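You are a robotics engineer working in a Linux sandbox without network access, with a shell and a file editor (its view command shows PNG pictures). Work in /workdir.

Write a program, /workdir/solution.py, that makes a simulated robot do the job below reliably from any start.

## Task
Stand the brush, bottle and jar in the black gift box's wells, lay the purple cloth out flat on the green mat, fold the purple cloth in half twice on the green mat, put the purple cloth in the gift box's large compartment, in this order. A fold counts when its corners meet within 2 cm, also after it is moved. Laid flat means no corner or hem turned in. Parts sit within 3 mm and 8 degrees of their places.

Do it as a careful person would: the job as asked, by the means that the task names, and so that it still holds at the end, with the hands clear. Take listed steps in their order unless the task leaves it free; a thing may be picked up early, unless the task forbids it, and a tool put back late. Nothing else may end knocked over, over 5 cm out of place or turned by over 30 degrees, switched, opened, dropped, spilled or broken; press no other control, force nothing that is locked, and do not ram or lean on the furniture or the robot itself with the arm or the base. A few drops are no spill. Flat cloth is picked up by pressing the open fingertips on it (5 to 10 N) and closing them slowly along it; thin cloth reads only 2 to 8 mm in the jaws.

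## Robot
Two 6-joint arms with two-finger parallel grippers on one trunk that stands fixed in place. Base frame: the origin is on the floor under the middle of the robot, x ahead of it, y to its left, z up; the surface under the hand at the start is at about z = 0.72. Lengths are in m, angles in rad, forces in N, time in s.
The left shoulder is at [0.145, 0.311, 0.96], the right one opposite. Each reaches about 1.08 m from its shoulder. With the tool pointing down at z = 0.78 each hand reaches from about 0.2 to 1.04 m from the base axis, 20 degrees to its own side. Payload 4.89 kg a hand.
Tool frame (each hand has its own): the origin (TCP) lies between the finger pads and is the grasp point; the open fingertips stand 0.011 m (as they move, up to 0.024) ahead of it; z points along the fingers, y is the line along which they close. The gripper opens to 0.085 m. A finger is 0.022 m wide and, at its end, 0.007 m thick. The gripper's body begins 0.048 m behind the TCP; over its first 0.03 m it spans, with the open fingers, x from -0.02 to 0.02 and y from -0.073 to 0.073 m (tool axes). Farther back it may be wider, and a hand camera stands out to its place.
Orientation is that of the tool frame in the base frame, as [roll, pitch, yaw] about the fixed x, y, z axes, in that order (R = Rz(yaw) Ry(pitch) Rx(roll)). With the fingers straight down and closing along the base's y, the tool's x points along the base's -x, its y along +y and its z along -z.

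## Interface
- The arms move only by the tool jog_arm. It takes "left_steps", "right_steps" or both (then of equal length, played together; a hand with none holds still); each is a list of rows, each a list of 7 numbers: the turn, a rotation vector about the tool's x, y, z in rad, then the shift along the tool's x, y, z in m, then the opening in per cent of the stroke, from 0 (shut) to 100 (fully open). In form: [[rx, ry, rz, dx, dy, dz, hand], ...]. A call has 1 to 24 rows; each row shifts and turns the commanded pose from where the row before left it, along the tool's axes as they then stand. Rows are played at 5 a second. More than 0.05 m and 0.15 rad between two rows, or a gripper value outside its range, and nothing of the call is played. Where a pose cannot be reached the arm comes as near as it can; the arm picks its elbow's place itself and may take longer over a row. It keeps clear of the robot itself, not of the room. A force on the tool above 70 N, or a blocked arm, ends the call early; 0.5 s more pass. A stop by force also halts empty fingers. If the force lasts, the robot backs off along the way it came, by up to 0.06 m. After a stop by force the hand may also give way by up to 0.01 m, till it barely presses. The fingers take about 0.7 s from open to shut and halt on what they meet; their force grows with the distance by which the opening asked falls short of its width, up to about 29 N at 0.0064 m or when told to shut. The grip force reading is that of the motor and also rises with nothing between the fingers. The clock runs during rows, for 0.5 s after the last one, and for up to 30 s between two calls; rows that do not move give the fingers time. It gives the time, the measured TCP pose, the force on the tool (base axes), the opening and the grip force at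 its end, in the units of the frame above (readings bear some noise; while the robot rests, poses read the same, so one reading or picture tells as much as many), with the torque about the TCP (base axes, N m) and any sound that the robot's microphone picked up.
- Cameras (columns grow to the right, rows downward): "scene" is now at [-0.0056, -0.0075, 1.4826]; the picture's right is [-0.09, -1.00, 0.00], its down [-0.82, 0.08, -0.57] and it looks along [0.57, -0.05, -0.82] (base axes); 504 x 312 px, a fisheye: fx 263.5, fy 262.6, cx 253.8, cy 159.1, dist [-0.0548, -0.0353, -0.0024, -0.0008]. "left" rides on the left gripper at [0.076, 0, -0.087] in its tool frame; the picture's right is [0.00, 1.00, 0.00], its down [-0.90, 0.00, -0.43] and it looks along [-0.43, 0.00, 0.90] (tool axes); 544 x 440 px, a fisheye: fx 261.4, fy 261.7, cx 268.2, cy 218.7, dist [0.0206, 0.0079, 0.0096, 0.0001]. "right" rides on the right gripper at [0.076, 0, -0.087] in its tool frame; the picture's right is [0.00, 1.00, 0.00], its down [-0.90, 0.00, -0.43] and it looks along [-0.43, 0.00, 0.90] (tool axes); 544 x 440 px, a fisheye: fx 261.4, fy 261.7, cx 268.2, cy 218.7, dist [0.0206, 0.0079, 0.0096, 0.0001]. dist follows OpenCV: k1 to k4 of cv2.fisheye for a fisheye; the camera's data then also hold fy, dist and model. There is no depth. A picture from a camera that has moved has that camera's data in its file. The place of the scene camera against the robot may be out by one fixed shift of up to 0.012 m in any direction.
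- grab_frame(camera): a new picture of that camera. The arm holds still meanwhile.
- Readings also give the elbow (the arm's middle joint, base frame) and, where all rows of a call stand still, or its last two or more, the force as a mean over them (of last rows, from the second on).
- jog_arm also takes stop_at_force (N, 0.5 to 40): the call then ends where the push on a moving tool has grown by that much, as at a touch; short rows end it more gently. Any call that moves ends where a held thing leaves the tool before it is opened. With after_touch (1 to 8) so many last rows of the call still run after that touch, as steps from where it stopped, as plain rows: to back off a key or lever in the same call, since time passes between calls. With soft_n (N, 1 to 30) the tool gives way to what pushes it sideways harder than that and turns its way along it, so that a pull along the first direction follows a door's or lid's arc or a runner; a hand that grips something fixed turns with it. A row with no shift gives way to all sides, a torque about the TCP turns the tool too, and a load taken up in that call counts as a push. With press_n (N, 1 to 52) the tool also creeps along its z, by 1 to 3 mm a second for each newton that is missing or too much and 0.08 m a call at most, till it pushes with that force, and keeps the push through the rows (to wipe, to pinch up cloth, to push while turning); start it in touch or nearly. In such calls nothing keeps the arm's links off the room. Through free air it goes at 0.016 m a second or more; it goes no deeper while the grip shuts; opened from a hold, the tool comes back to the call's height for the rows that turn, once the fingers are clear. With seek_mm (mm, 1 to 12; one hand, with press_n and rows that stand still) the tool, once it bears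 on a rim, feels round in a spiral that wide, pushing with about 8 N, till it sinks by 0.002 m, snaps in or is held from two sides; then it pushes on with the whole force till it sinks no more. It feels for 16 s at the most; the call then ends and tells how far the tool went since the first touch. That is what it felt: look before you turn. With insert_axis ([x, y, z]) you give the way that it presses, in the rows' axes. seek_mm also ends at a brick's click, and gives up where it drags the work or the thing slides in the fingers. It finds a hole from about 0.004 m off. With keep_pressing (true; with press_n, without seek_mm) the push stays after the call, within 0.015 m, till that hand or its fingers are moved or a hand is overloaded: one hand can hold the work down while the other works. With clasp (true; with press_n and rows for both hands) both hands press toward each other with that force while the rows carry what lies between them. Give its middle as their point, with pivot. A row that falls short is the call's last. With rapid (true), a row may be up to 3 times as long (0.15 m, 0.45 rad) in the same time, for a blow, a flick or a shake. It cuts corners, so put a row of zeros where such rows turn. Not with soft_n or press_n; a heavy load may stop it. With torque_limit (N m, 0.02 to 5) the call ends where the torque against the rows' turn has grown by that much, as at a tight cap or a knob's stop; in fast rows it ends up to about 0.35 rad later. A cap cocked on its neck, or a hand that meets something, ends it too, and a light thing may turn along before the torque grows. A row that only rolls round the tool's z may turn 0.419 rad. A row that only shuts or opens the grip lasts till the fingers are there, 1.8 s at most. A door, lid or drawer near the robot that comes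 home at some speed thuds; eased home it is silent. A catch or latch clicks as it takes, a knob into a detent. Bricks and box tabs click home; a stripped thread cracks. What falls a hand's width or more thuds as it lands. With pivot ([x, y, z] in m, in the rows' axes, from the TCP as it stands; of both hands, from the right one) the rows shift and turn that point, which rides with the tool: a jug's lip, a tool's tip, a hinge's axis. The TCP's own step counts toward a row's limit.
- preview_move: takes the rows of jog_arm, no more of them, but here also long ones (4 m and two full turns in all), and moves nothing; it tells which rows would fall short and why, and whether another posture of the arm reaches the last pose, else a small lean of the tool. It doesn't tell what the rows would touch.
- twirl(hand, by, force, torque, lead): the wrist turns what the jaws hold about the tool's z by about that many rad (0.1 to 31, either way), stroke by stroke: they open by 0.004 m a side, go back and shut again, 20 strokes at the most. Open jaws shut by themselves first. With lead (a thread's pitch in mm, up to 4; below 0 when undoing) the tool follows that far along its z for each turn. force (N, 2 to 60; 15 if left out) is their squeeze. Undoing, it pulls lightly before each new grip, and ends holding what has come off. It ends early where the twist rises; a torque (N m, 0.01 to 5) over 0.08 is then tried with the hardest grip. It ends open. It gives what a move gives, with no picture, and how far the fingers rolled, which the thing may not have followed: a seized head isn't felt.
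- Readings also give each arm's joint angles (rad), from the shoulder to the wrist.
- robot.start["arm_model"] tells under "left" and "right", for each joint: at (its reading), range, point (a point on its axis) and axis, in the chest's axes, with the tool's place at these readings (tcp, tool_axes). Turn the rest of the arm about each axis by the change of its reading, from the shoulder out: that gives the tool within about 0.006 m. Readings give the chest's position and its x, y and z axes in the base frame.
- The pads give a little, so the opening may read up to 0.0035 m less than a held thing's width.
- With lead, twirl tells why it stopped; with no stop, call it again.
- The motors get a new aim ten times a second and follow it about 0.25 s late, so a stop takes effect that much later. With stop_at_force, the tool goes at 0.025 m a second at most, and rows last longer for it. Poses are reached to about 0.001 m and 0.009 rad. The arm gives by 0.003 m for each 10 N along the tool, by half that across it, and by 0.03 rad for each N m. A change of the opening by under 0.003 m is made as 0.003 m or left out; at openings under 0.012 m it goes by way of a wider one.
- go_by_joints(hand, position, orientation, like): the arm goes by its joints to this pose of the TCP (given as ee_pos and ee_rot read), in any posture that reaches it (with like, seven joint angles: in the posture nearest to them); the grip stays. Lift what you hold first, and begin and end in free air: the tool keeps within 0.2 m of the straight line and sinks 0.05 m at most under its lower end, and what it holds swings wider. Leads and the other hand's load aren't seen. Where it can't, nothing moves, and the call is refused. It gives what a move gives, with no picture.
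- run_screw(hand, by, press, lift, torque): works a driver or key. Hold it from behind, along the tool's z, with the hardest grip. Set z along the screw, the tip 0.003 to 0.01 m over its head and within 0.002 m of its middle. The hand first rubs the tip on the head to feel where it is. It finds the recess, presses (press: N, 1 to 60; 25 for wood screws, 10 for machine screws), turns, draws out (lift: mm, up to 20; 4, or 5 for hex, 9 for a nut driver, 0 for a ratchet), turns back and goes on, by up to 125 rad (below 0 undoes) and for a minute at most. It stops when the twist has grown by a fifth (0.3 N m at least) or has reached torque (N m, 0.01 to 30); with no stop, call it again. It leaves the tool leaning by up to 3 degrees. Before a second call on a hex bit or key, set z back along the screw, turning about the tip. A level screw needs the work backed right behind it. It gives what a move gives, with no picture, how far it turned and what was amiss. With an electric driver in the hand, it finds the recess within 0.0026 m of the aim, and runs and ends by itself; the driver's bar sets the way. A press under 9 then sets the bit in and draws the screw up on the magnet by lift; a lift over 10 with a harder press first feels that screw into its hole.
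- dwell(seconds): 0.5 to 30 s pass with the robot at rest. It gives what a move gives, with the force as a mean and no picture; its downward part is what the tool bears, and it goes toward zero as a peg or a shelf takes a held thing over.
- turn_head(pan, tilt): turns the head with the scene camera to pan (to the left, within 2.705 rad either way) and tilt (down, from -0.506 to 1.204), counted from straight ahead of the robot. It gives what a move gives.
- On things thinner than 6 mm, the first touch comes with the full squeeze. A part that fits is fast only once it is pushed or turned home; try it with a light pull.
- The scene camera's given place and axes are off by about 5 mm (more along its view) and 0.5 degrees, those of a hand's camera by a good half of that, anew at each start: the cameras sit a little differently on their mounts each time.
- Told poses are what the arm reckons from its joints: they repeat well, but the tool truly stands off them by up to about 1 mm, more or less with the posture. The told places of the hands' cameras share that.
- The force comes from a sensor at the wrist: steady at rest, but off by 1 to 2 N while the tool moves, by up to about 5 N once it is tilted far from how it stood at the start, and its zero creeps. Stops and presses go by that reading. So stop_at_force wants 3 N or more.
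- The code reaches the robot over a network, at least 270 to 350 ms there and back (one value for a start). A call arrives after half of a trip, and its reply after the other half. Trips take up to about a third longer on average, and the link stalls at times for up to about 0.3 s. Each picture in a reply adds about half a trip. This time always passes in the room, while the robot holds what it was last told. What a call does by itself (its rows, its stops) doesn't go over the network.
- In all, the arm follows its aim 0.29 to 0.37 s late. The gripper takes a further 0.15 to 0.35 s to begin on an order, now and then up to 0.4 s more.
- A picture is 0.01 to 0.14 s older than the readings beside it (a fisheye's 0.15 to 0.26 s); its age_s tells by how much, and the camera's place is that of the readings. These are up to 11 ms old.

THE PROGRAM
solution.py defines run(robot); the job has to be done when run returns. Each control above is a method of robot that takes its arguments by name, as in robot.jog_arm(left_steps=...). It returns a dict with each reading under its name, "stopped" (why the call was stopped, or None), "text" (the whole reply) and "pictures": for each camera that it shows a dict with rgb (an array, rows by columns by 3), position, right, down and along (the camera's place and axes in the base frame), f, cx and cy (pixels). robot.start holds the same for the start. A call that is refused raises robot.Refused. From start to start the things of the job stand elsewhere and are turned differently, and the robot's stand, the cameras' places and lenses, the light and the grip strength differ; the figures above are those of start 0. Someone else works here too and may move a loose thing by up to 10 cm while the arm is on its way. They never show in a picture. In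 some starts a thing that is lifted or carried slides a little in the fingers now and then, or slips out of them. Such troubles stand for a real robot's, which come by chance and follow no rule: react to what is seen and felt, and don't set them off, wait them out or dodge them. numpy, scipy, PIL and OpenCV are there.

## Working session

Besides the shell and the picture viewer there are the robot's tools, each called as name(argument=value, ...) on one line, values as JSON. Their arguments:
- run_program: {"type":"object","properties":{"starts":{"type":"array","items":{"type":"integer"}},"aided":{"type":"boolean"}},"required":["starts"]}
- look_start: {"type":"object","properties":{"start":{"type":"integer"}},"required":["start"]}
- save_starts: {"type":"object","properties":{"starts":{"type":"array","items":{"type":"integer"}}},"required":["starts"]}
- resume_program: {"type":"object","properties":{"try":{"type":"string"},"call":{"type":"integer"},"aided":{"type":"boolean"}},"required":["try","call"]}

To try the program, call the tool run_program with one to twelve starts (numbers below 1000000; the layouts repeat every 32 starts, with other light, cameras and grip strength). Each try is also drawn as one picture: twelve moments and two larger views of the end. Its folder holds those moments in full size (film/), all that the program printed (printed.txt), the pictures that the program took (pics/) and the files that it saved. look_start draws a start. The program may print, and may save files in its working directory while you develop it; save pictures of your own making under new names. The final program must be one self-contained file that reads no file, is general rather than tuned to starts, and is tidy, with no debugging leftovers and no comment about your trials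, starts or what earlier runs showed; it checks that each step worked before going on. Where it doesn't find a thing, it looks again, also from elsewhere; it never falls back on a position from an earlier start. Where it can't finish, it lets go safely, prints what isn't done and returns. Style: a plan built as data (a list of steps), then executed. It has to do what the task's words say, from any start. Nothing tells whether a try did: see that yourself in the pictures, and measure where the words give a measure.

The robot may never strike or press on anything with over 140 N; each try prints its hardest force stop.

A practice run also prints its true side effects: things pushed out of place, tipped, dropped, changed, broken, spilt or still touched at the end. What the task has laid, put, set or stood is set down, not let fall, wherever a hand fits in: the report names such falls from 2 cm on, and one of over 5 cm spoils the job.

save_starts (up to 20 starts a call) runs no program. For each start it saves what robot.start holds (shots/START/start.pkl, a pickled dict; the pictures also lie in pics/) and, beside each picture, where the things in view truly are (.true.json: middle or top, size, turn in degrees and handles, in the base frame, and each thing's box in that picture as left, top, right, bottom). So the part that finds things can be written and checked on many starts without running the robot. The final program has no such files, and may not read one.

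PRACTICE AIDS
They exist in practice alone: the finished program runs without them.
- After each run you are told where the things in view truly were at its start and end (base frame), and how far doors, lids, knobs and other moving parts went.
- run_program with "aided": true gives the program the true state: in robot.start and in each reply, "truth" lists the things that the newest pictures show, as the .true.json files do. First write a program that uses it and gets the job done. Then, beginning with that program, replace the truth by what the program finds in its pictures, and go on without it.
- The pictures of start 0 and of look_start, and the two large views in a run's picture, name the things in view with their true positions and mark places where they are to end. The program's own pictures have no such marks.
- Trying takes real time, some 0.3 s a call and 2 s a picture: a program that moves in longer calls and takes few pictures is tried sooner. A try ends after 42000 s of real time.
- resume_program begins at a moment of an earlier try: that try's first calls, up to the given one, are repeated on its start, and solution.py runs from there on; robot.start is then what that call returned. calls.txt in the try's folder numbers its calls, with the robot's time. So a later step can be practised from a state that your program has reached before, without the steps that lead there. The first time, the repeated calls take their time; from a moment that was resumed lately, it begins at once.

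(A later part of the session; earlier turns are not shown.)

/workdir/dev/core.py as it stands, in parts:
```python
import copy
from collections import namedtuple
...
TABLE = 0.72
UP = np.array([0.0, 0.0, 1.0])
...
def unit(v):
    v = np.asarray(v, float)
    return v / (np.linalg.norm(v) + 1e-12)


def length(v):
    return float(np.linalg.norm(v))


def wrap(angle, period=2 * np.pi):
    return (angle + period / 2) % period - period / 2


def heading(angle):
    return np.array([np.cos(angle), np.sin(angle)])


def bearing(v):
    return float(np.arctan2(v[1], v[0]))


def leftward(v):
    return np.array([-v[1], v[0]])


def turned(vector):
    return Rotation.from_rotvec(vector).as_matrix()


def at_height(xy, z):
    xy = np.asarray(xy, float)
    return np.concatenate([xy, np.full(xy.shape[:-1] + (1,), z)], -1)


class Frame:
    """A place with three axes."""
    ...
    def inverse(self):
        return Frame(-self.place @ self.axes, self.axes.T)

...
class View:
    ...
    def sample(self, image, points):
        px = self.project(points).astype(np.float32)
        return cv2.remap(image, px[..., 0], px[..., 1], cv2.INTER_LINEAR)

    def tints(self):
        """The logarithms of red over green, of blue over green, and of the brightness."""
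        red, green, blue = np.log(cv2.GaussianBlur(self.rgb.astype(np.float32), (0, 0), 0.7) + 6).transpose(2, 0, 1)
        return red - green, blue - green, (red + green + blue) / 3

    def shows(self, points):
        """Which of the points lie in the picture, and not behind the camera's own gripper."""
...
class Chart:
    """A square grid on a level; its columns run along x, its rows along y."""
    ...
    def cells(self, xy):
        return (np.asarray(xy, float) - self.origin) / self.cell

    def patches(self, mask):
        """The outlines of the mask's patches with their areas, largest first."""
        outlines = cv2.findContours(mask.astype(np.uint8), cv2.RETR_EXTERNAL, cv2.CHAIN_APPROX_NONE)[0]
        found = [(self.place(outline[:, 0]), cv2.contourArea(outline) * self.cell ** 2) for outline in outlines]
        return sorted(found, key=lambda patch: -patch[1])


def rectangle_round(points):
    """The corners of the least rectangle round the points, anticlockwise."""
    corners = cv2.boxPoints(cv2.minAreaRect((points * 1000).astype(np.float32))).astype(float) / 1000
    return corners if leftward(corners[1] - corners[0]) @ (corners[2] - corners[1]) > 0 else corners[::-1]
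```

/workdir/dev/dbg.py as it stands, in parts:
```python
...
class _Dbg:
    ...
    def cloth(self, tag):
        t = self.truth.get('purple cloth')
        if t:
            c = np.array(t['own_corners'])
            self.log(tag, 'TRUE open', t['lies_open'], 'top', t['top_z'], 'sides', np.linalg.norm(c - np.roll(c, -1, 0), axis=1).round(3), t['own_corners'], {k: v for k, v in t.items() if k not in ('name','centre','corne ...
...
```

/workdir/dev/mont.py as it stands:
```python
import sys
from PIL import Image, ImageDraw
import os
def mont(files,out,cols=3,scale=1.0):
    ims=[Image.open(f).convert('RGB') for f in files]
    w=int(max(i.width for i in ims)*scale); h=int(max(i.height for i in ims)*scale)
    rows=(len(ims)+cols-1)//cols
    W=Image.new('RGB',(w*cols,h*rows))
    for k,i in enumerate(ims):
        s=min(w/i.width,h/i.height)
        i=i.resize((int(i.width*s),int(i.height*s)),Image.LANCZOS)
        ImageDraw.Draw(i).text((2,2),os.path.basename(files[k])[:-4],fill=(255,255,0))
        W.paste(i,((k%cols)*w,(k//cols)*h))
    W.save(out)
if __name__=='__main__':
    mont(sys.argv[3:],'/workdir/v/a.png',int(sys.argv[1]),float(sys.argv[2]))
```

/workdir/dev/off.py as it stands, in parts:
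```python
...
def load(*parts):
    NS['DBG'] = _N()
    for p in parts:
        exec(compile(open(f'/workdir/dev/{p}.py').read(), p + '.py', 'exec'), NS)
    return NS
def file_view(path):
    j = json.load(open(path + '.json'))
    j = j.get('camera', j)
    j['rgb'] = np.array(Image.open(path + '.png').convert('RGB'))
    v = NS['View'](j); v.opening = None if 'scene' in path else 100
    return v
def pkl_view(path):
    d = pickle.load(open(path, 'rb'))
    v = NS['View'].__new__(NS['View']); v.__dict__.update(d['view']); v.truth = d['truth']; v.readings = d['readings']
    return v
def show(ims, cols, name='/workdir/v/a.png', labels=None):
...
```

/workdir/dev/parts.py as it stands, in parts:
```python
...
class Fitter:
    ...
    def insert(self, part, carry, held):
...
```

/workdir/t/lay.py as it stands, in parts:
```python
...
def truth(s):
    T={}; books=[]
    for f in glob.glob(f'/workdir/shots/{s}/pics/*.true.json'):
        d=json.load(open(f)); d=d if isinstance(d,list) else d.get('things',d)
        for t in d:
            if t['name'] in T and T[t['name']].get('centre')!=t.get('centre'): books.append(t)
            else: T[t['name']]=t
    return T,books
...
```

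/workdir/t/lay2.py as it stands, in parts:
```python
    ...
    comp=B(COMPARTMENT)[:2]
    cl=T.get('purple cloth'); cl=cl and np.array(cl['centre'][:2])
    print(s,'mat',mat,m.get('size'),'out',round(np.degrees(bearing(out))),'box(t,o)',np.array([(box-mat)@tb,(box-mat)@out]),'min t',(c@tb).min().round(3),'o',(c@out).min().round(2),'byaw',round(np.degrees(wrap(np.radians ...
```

```bash
cd /workdir && tail -n 14 runs/009_start9/log.txt | cut -c1-250; grep -h "pinch" runs/009_start*/log.txt | awk '{print $(NF-2), $NF}' | sort | uniq -c | sort -k2n | awk '{printf "%s×%s/%ss ", $1,$2,$3}'; echo; python - <<'EOF'
import sys; sys.path.insert(0,'/workdir/dev')
from off import *
N=load('core','things'); globals().update(N)
np.set_printoptions(precision=3,suppress=True,linewidth=200)
for s in range(32):
    T={}
    for f in glob.glob(f'/workdir/shots/{s}/**/*.true.json',recursive=True):
        j=json.load(open(f))
        for t in (j if isinstance(j,list) else j.get('things',[])): T[t['name']]=t
    m=T['green mat']; mat=np.array(m['top'][:2]); b=T.get('black gift box'); bd=T['care set board']
    box=np.array(b['centre'][:2])
    ways=[heading(np.radians(m['yaw'])+k*np.pi/2) for k in range(4)]
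    tb=max(ways,key=lambda w:w@(box-mat)); out=max([leftward(tb),-leftward(tb)],key=lambda w:w[0])
    B=Frame(at_height(box,0),turned(UP*np.radians(b['yaw'])))
    D=Frame(at_height(np.array(bd['centre'][:2]),0),turned(UP*np.radians(bd['yaw'])))
    c=D(at_height(np.array([(1,1),(-1,1),(-1,-1),(1,-1)])*np.array(bd['size'][:2])/2,0))[:,:2]-mat
    k=np.argmin(c@tb)
    print(s,B.inverse()(D.place)[:2],round(bd['yaw']-b['yaw']),'min t',(c@tb).min().round(3),(c@out)[k].round(2),end=' | ')
EOF
```

```text
 137.8    pinched right corner-tcp (f,l,z) [-0.001  0.001 -0.027]
 143.5    carried left corner-tcp (f,l,z) [-0.004  0.009 -0.027]
 143.5    carried right corner-tcp (f,l,z) [-0.001  0.001 -0.027]
 143.5    base moved [[0.007, -0.005, 0.005], [0.0, -0.007, 0.002]]
 152.4 fold1 TRUE open 0.49 top 0.737 sides [0.007 0.283 0.014 0.279] [[0.649, 0.157, 0.727], [0.653, 0.152, 0.725], [0.654, -0.131, 0.722], [0.649, -0.122, 0.731]] {}
 152.4 fold1 area 0.505 cut False tips [121, 103, 94, 95]
 152.4 FOLD1 small 0 [array([-0.004, -0.005,  0.002]), array([-0.005,  0.009,  0.009])]
 165.8 pinch left touch [ 0.5823 -0.1183  0.7449] end 0.746 [1.4 1.  6.5] opening 0.0065 took 7.8
 167.4    holds [(True, 0.006)]
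 172.9 carried2 TRUE open 0.22 top 0.759 sides [0.006 0.048 0.021 0.048] [[0.651, 0.156, 0.725], [0.653, 0.151, 0.723], [0.633, 0.112, 0.743], [0.642, 0.123, 0.759]] {}
 179.0 fold2 TRUE open 0.27 top 0.738 sides [0.004 0.028 0.011 0.017] [[0.655, 0.155, 0.722], [0.654, 0.151, 0.721], [0.649, 0.177, 0.73], [0.652, 0.172, 0.721]] {}
 179.0 fold2 area 0.288 cut False tips [95, 128, 88, 95]
 179.0 FOLD2 0.022 45 [[0.002, -0.009, -0.002], [0.001, -0.013, -0.003], [-0.004, 0.013, 0.006], [-0.001, 0.008, -0.003]]
 179.0 real 1194.314706325531
1×0./-0.018]s 1×0.0/13.2s 1×0.0/3.3s 1×0.0/3.7s 1×0.0/4.1s 1×0.0/4.5s 1×0.0/8.5s 1×[-0./-0.027]s 1×[-0.001/-0.027]s 1×[-0.003/-0.035]s 2×0.0/4.3s 3×0.0/3.9s 6×0.0/4.0s 1×0.0008/7.4s 1×0.0012/3.2s 1×0.0012/4.5s 1×0.0017/3.8s 1×0.0017/4.0s 1×0.0017/4.2s 1×0.0017/4.3s 1×0.0017/7.9s 1×0.0019/3.6s 1×0.0019/4.1s 1×0.002/2.9s 1×0.002/3.1s 1×0.002/3.5s 1×0.002/3.7s 1×0.002/3.8s 1×0.002/4.1s 1×0.002/4.8s 2×0.002/3.9s 2×0.002/4.4s 3×0.002/4.2s 1×0.0021/3.7s 1×0.0021/4.0s 1×0.0021/4.2s 1×0.0021/4.5s 1×0.0023/3.2s 1×0.0023/4.2s 1×0.0023/4.3s 1×0.0023/4.8s 1×0.0023/9.1s 2×0.0023/3.9s 3×0.0023/3.7s 3×0.0023/4.1s 4×0.0023/4.0s 1×0.0024/3.3s 1×0.0024/4.0s 1×0.0024/4.6s 1×0.0024/5.0s 1×0.0024/5.6s 1×0.0024/6.8s 2×0.0024/4.2s 1×0.0025/3.3s 1×0.0025/4.2s 1×0.0026/3.8s 1×0.0026/4.2s 1×0.0026/4.5s 1×0.0026/8.8s 2×0.0026/4.1s 1×0.0027/4.5s 1×0.0027/8.0s 1×0.0028/4.0s 1×0.0028/6.9s 1×0.0031/18.0s 1×0.0032/4.1s 1×0.0035/4.3s 1×0.0035/8.6s 1×0.0036/8.7s 1×0.0037/9.2s 1×0.0041/3.1s 1×0.0044/8.8s 1×0.0045/8.6s 1×0.0048/8.2s 1×0.0048/8.6s 1×0.0059/8.7s 1×0.006/3.0s 1×0.0061/3.3s 1×0.0061/8.3s 1×0.0061/8.5s 1×0.0061/8.6s 1×0.0061/8.7s 1×0.0062/8.5s 1×0.0064/8.6s 2×0.0064/8.5s 1×0.0065/7.6s 1×0.0065/7.8s 1×0.0066/7.8s 1×0.0068/7.6s 1×0.0069/8.9s 1×0.007/3.8s 1×0.007/8.1s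 1×0.007/8.6s 1×0.007/9.5s 1×0.0072/8.3s 1×0.0074/4.0s 1×0.0074/7.6s 1×0.0075/8.1s 1×0.0079/8.1s 1×0.0079/8.6s 1×0.0081/7.7s 1×0.0082/8.1s 1×0.0083/4.0s 1×0.0084/3.5s 1×0.0084/3.7s 1×0.0085/5.0s 1×0.0099/4.3s 1×0.0382/1.2s 1×0.0383/1.2s 1×0.0511/1.1s 1×0.0513/1.1s Traceback (most recent call last):
  File "<stdin>", line 10, in <module>
KeyError: 'care set board'
```

```bash
cd /workdir && python - <<'EOF'
import sys; sys.path.insert(0,'/workdir/dev')
from off import *
N=load('core','things'); globals().update(N)
np.set_printoptions(precision=3,suppress=True,linewidth=200)
for s in range(32):
    T={}
    for f in glob.glob(f'/workdir/shots/{s}/**/*.true.json',recursive=True):
        j=json.load(open(f))
        for t in (j if isinstance(j,list) else j.get('things',[])): T[t['name']]=t
    m=T['green mat']; mat=np.array(m['top'][:2]); b=T.get('black gift box'); bd=T.get('care set board')
    if not bd: continue
    box=np.array(b['centre'][:2])
    ways=[heading(np.radians(m['yaw'])+k*np.pi/2) for k in range(4)]
    tb=max(ways,key=lambda w:w@(box-mat)); out=max([leftward(tb),-leftward(tb)],key=lambda w:w[0])
    B=Frame(at_height(box,0),turned(UP*np.radians(b['yaw'])))
    D=Frame(at_height(np.array(bd['centre'][:2]),0),turned(UP*np.radians(bd['yaw'])))
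    c=D(at_height(np.array([(1,1),(-1,1),(-1,-1),(1,-1)])*np.array(bd['size'][:2])/2,0))[:,:2]-mat
    k=np.argmin(c@tb)
    print(s,B.inverse()(D.place)[:2],round(bd['yaw']-b['yaw']),'min t',(c@tb).min().round(3),(c@out)[k].round(2),end=' | ')
EOF
python dev/mont.py 3 1.2 shots/{13,20,9,19,5,31}/pics/*scene*.png
```

```text
2 [0.126 0.082] 177 min t 0.223 0.19 | 3 [ 0.    -0.054] 0 min t 0.219 -0.13 | 4 [ 0.001 -0.055] 0 min t 0.212 -0.14 | 5 [ 0.071 -0.091] 93 min t 0.256 0.19 | 7 [ 0.    -0.055] 0 min t 0.215 0.17 | 9 [0.081 0.078] -251 min t 0.198 -0.14 | 10 [-0.003  0.095] 177 min t 0.235 0.2 | 11 [0.031 0.082] 195 min t 0.239 0.17 | 12 [-0.001 -0.056] 0 min t 0.199 0.15 | 13 [0.059 0.085] -252 min t 0.223 -0.15 | 14 [ 0.128 -0.001] 88 min t 0.209 0.17 | 15 [ 0.064 -0.077] 4 min t 0.215 -0.17 | 18 [ 0.07  -0.069] 0 min t 0.217 -0.12 | 20 [ 0.107 -0.085] 10 min t 0.198 -0.14 | 21 [ 0.    -0.054] 0 min t 0.209 0.14 | 22 [-0.064 -0.064] 0 min t 0.235 0.16 | 25 [0.109 0.03 ] -194 min t 0.221 -0.16 | 26 [ 0.    -0.054] 0 min t 0.226 -0.17 | 27 [0.082 0.107] 184 min t 0.233 0.17 | 28 [-0.089 -0.044] -5 min t 0.226 0.15 | 29 [0.019 0.089] 176 min t 0.25 0.18 | 30 [ 0.001 -0.055] 0 min t 0.193 0.16 | 
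```

View /workdir/v/a.png

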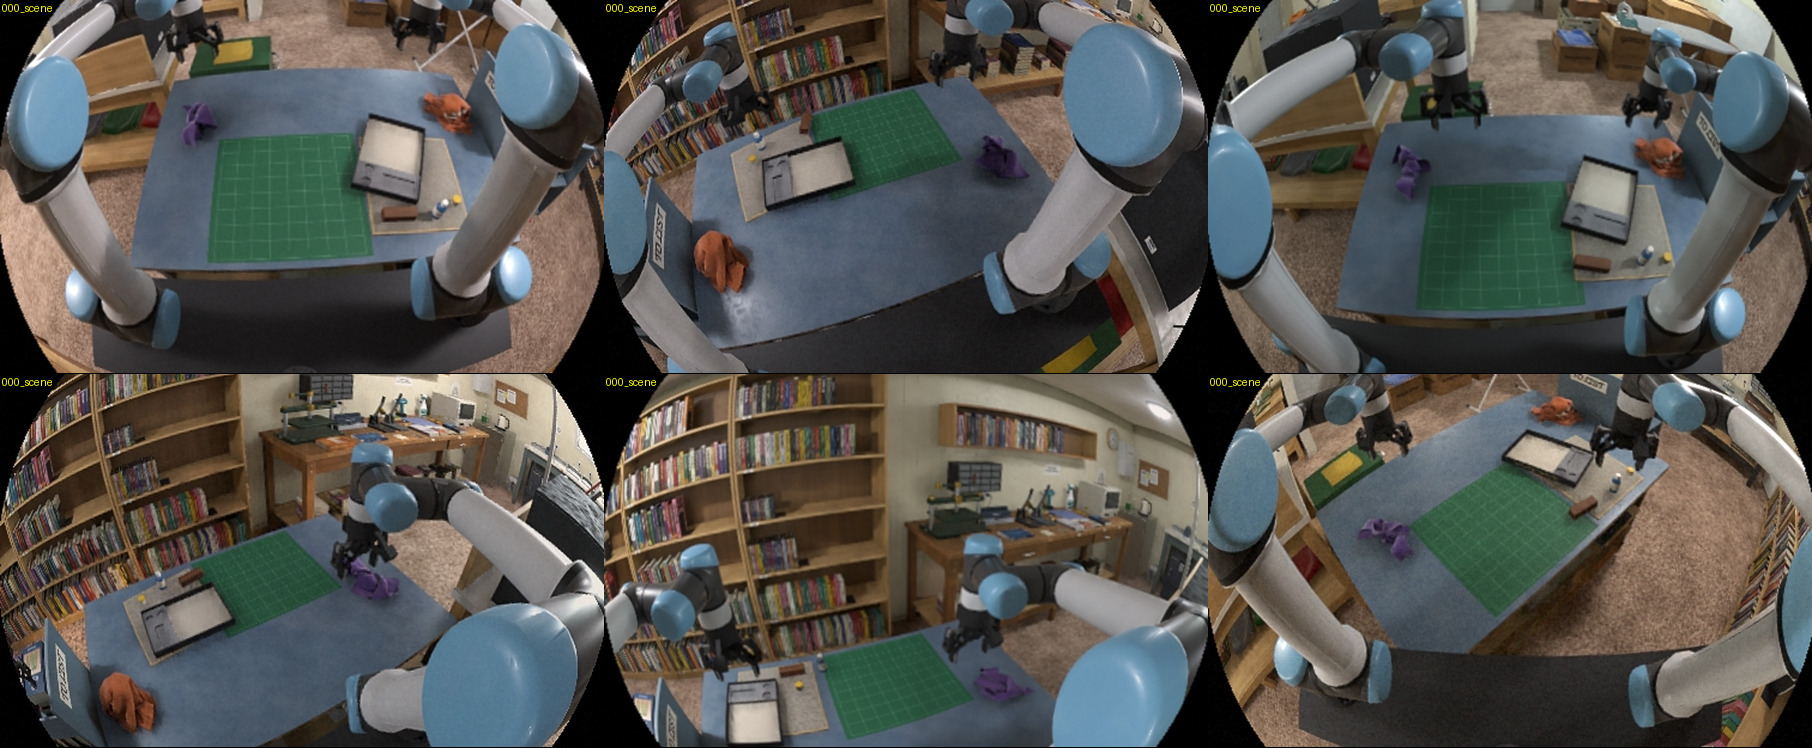

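```bash
cd /workdir && cat > t/c2.py <<'EOF'
import sys; sys.path.insert(0,'/workdir/dev')
from off import *
N=load('core','things'); globals().update(N)
import matplotlib; matplotlib.use('Agg'); import matplotlib.pyplot as plt
rows=[]
def stats(v,T,tag):
    if 'purple cloth' not in T or 'green mat' not in T: return
    c=np.array(T['purple cloth']['centre']); m=T['green mat']; mat=np.array(m['top'])
    tint=np.dstack(v.tints())
    def at(p,h):
        P=Chart(p,h,0.002,p[2]).points; s=v.shows(P)
        return v.sample(tint,P)[s] if s.mean()>0.7 else None
    a=at(c,0.02); 
    ring_=at(at_height(c[:2],0.72),0.16)
    if a is None or ring_ is None: return
    k=a[(a[:,0]+a[:,1])>np.percentile(a[:,0]+a[:,1],30)]
    tb=ring_[(ring_[:,1]>-0.05)&(ring_[:,0]<np.median(k[:,0])-0.13)]
    if len(tb)<100: return
    rows.append((tag,np.median(k,0),np.median(tb,0)))
for s in range(32):
    for f in glob.glob(f'shots/{s}/pics/*.true.json'):
        T={t['name']:t for t in (lambda j:j if isinstance(j,list) else j['things'])(json.load(open(f)))}
        for g in glob.glob(f'shots/{s}/pics/*.true.json'):
            for t in (lambda j:j if isinstance(j,list) else j['things'])(json.load(open(g))):
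                if t['name']=='green mat': T['green mat']=t
        v=file_view(f[:-10]); v.opening=None if 'scene' in f else 0.085
        stats(v,T,'scene' if 'scene' in f else 'hand')
for f in sorted(glob.glob('runs/009*/d/v00[2-6].pkl'))+sorted(glob.glob('runs/01[01]*/d/v00[1-9].pkl')):
    v=pkl_view(f)
    if v.opening is not None and v.opening>1: v.opening*=0.00085
    stats(v,v.truth,'scene' if v.cam=='scene' else 'hand')
fig,ax=plt.subplots(figsize=(7,6))
for tag,c,t in rows:
    ax.plot([c[0],t[0]],[c[1],t[1]],color='0.85',lw=0.5,zorder=0); ax.scatter(c[0],c[1],c='m' if tag=='hand' else 'r',s=8); ax.scatter(t[0],t[1],c='b' if tag=='hand' else 'c',s=8)
ax.grid(); plt.tight_layout(); plt.savefig('v/a.png',dpi=90); print(len(rows))
d=np.array([c-t for _,c,t in rows]); print(np.percentile(d,[0,5,50,95,100],axis=0).round(2))
EOF
python t/c2.py
```

```text
Traceback (most recent call last):
  File "/workdir/t/c2.py", line 4, in <module>
    import matplotlib; matplotlib.use('Agg'); import matplotlib.pyplot as plt
    ^^^^^^^^^^^^^^^^^
ModuleNotFoundError: No module named 'matplotlib'
```

```bash
cd /workdir && python - <<'EOF'
s=open('t/c2.py').read()
s=s.replace("import matplotlib; matplotlib.use('Agg'); import matplotlib.pyplot as plt\n","")
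a=s.index("fig,ax="); b=s.index("d=np.array")
s=s[:a]+'''im=np.full((560,560,3),255,np.uint8); P=lambda c:(int((c[0]+0.5)*560),int((0.8-c[1])*560))
for g in np.arange(-0.5,0.81,0.1):
    cv2.line(im,P((g,-1)),P((g,1)),(0,0,0) if abs(g)<1e-6 else (220,220,220)); cv2.line(im,P((-1,g)),P((1,g)),(0,0,0) if abs(g)<1e-6 else (220,220,220))
for tag,c,t in rows:
    cv2.circle(im,P(c),2,(200,0,200) if tag=='hand' else (255,0,0),-1); cv2.circle(im,P(t),2,(0,0,255) if tag=='hand' else (0,200,200),-1)
show([im],1); print(len(rows))
'''+s[b:]
open('t/c2.py','w').write(s)
EOF
python t/c2.py
```

```text
(560, 560, 3)
210
[[ 0.21  0.15 -0.99]
 [ 0.26  0.27 -0.7 ]
 [ 0.36  0.39 -0.29]
 [ 0.4   0.46  0.15]
 [ 0.42  0.57  0.66]]
```

View /workdir/v/a.png

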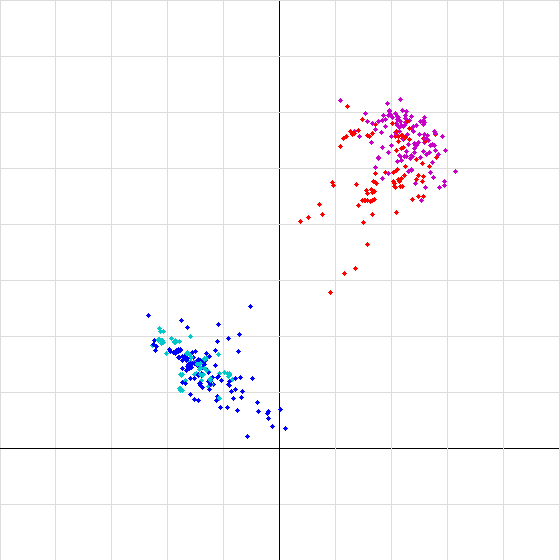

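```bash
cd /workdir && cp dev/sheet.py dev/old_sheet.py && cat > dev/sheet.py <<'EOF'

# ---------------------------------------------------------------- seeing the cloth

SIDE = 0.287                 # the cloth's edge

Tip = namedtuple("Tip", "place angle inward")


def purpleness(view):
    red, blue, _ = view.tints()
    return np.minimum(red + blue - 0.36, 2 * np.minimum(red + 0.03, blue - 0.15))


class Outline:
    """The cloth's outline from above, anticlockwise in even steps."""

    STEP = 0.002

    def __init__(self, points, cut_off):
        closed = np.vstack([points, points[:1]])
        run = np.append(0, np.cumsum(np.linalg.norm(np.diff(closed, axis=0), axis=1)))
        self.points = np.stack([np.interp(np.arange(0, run[-1], self.STEP), run, column) for column in closed.T], 1)
        shape = (self.points * 1000).astype(np.float32)
        if cv2.contourArea(shape, oriented=True) < 0:
            self.points = self.points[::-1]
        moments = cv2.moments(shape)
        self.share = moments["m00"] * 1e-6 / SIDE ** 2
        self.centre = np.array([moments["m10"], moments["m01"]]) / moments["m00"] / 1000
        self.cut_off = cut_off
        self.corners = self._fitted_corners()
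        self.sides = np.linalg.norm(np.roll(self.corners, -1, 0) - self.corners, axis=1)
        self.gaps = np.array([length(self.nearest(corner) - corner) for corner in self.corners])

    def _fitted_corners(self):
        """Where straight lines through the middle parts of the four sides meet."""
        rough, lines = rectangle_round(self.points), []
        for start, end in zip(rough, np.roll(rough, -1, 0)):
            way, span = unit(end - start), length(end - start)
            along, inward = (self.points - start) @ way, (self.points - start) @ leftward(way)
            on_side = (np.abs(along / span - 0.5) < 0.36) & (inward < 0.03)
            if on_side.sum() < 12:
                return rough
            slope, offset = np.polyfit(along[on_side], inward[on_side], 1)
            normal = leftward(way) - np.clip(slope, -0.3, 0.3) * way
            lines.append((normal, normal @ start + offset))
        return np.array([np.linalg.solve([a[0], b[0]], [a[1], b[1]]) for a, b in zip(lines[-1:] + lines, lines)])

    def nearest(self, xy):
        return self.points[np.linalg.norm(self.points - xy, axis=1).argmin()]

    def depth(self, points):
        """How far inside the outline each point lies."""
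        shape = (self.points * 1000).astype(np.float32)
        return np.array([cv2.pointPolygonTest(shape, tuple(point * 1000), True) for point in points]) / 1000

    def tips(self, bluntest=2.4, span=0.024):
        """The places where the outline comes to a point."""
        steps = int(span / self.STEP)
        ahead, behind = (np.arctan2(*(np.roll(self.points, shift, 0) - self.points).T[::-1]) for shift in (-steps, steps))
        angles = (behind - ahead) % (2 * np.pi)
        sharpest = ndimage.minimum_filter1d(angles, 3 * steps // 2, mode="wrap")
        return [Tip(self.points[i], angles[i], heading(ahead[i] + angles[i] / 2))
                for i in np.flatnonzero((angles == sharpest) & (angles < max(bluntest, angles.min() + 0.01)))]

    def hems(self):
        """Pairs of tips that may be the two ends of one hem, each with how much speaks against that."""
        found = []
        for first, second in itertools.permutations(self.tips(2.5), 2):
            way, span = unit(second.place - first.place), length(second.place - first.place)
            if not 0.78 * SIDE < span < 1.08 * SIDE or leftward(way) @ (self.centre - first.place) < 0:
                continue
            bulge = np.abs(self.depth(np.linspace(first.place, second.place, 12))).max()
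            inward = [unit(leftward(way) + way), unit(leftward(way) - way)]
            skew = sum(abs(wrap(bearing(tip.inward) - bearing(ideal))) + 0.5 * abs(tip.angle - 1.65)
                       for tip, ideal in zip((first, second), inward))
            ends = [Tip(tip.place, tip.angle, unit(tip.inward + ideal)) for tip, ideal in zip((first, second), inward)]
            found.append((skew + 25 * bulge + 15 * max(0.0, 0.96 * SIDE - span), ends))
        return found


def cloth_outline(views, near, half=0.4, cell=0.0015, z=TABLE + 0.002):
    """The outline that all the views agree on, or None where they show no cloth."""
    chart = Chart(near, half, cell, z)
    score = np.min([np.where(view.shows(chart.points), view.sample(purpleness(view), chart.points), np.inf) for view in views], 0)
    unseen = np.isinf(score)
    mask = ndimage.binary_opening(ndimage.binary_closing((score > 0) & ~unseen, iterations=2))
    for points, area in chart.patches(mask)[:1]:
        if area > 0.003:
            columns, rows = chart.cells(points).round().astype(int).T
            cut_off = ndimage.binary_dilation(unseen, iterations=3, border_value=1)[rows, columns].any()
            return Outline(ndimage.gaussian_filter1d(points, 1.0, axis=0, mode="wrap"), bool(cut_off))
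    return None
EOF
sed -i 's/^import copy$/import copy\nimport itertools/' dev/core.py
cat > t/c3.py <<'EOF'
import sys; sys.path.insert(0,'/workdir/dev')
from off import *
N=load('core','things','sheet'); globals().update(N)
np.set_printoptions(precision=3,suppress=True,linewidth=200)
rows=[]
for f in sorted(glob.glob('runs/009*/d/v*.pkl')):
    v=pkl_view(f); t=v.truth.get('purple cloth')
    if v.cam=='scene' or not t or v.opening<80: continue
    v.opening=0.085
    o=cloth_outline([v],np.array(t['centre']))
    if o is None or o.share<0.4: continue
    c=np.array(t['own_corners'])[:,:2]
    for cost,ends in o.hems():
        d=np.array([np.linalg.norm(c-e.place,axis=1) for e in ends]); k=d.argmin(1)
        rows.append((cost,o.share,d.min(1).max(),(k[0]-k[1])%2,f[9:-4]))
    if o.share>0.85: print(f[9:-4],round(o.share,3),o.sides,o.gaps,o.cut_off)
rows.sort()
for r in rows[:75]: print('%.2f sh %.2f miss %.3f adj %d'%r[:4],end=' | ')
EOF
python t/c3.py
```

```text
start10/d/v008 0.965 [0.28  0.282 0.288 0.284] [0.015 0.009 0.011 0.004] False
start13/d/v009 0.879 [0.278 0.266 0.291 0.25 ] [0.002 0.024 0.006 0.008] False
start13/d/v010 0.958 [0.289 0.269 0.294 0.283] [0.003 0.031 0.01  0.013] False
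start13/d/v011 0.957 [0.258 0.289 0.307 0.287] [0.034 0.005 0.033 0.006] False
start21/d/v007 1.002 [0.291 0.29  0.286 0.29 ] [0.013 0.005 0.019 0.003] False
start21/d/v008 0.981 [0.285 0.285 0.293 0.285] [0.022 0.012 0.012 0.006] False
start31/d/v008 0.939 [0.287 0.291 0.285 0.265] [0.012 0.01  0.037 0.011] False
start8/d/v010 0.972 [0.28  0.281 0.291 0.292] [0.012 0.026 0.017 0.003] False
start8/d/v011 0.98 [0.282 0.289 0.286 0.289] [0.008 0.016 0.013 0.009] False
start9/d/v006 1.009 [0.286 0.296 0.29  0.286] [0.003 0.014 0.011 0.001] False
0.15 sh 0.72 miss 0.008 adj 1 | 0.16 sh 0.52 miss 0.138 adj 1 | 0.19 sh 0.68 miss 0.010 adj 1 | 0.20 sh 0.49 miss 0.134 adj 1 | 0.21 sh 0.77 miss 0.004 adj 1 | 0.23 sh 0.84 miss 0.025 adj 1 | 0.28 sh 0.85 miss 0.036 adj 1 | 0.30 sh 1.01 miss 0.007 adj 1 | 0.30 sh 0.70 miss 0.008 adj 1 | 0.31 sh 0.72 miss 0.008 adj 1 | 0.33 sh 0.72 miss 0.005 adj 1 | 0.33 sh 0.75 miss 0.004 adj 1 | 0.34 sh 0.69 miss 0.010 adj 1 | 0.34 sh 0.53 miss 0.005 adj 1 | 0.36 sh 1.00 miss 0.006 adj 1 | 0.38 sh 0.82 miss 0.004 adj 1 | 0.40 sh 0.84 miss 0.008 adj 1 | 0.40 sh 0.80 miss 0.011 adj 1 | 0.40 sh 0.84 miss 0.007 adj 1 | 0.45 sh 1.01 miss 0.003 adj 1 | 0.46 sh 0.82 miss 0.013 adj 1 | 0.46 sh 0.85 miss 0.008 adj 1 | 0.46 sh 0.66 miss 0.010 adj 1 | 0.48 sh 0.52 miss 0.006 adj 1 | 0.49 sh 1.00 miss 0.002 adj 1 | 0.49 sh 0.97 miss 0.006 adj 1 | 0.49 sh 0.72 miss 0.078 adj 1 | 0.50 sh 0.97 miss 0.006 adj 1 | 0.51 sh 0.67 miss 0.010 adj 1 | 0.53 sh 0.88 miss 0.007 adj 1 | 0.53 sh 0.49 miss 0.008 adj 0 | 0.53 sh 0.65 miss 0.005 adj 1 | 0.57 sh 0.69 miss 0.098 adj 1 | 0.59 sh 0.98 miss 0.005 adj 1 | 0.60 sh 0.63 miss 0.002 adj 1 | 0.60 sh 0.81 miss 0.029 adj 1 | 0.62 sh 0.63 miss 0.019 adj 1 | 0.63 sh 0.94 miss 0.007 adj 1 | 0.65 sh 1.01 miss 0.006 adj 1 | 0.66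 sh 0.82 miss 0.022 adj 1 | 0.66 sh 0.98 miss 0.009 adj 1 | 0.67 sh 0.98 miss 0.007 adj 1 | 0.67 sh 0.79 miss 0.014 adj 1 | 0.67 sh 0.51 miss 0.097 adj 0 | 0.68 sh 0.75 miss 0.068 adj 1 | 0.70 sh 0.81 miss 0.012 adj 1 | 0.70 sh 1.01 miss 0.007 adj 1 | 0.71 sh 0.96 miss 0.005 adj 1 | 0.72 sh 0.70 miss 0.032 adj 1 | 0.73 sh 0.96 miss 0.009 adj 1 | 0.74 sh 0.96 miss 0.004 adj 1 | 0.74 sh 0.96 miss 0.008 adj 1 | 0.76 sh 0.98 miss 0.002 adj 1 | 0.77 sh 0.98 miss 0.011 adj 1 | 0.79 sh 0.71 miss 0.036 adj 1 | 0.79 sh 0.42 miss 0.026 adj 1 | 0.81 sh 0.98 miss 0.011 adj 1 | 0.83 sh 0.52 miss 0.005 adj 0 | 0.84 sh 0.77 miss 0.082 adj 1 | 0.84 sh 0.85 miss 0.036 adj 1 | 0.86 sh 0.77 miss 0.081 adj 1 | 0.86 sh 0.96 miss 0.012 adj 1 | 0.87 sh 0.81 miss 0.014 adj 1 | 0.88 sh 0.81 miss 0.009 adj 1 | 0.88 sh 0.85 miss 0.026 adj 1 | 0.90 sh 0.78 miss 0.082 adj 1 | 0.91 sh 0.84 miss 0.025 adj 1 | 0.91 sh 0.59 miss 0.007 adj 1 | 0.93 sh 0.79 miss 0.013 adj 1 | 0.93 sh 0.42 miss 0.010 adj 1 | 0.94 sh 0.58 miss 0.042 adj 1 | 0.96 sh 0.84 miss 0.014 adj 1 | 0.96 sh 0.65 miss 0.053 adj 1 | 0.98 sh 0.66 miss 0.033 adj 1 | 0.98 sh 0.71 miss 0.044 adj 1 | 
```

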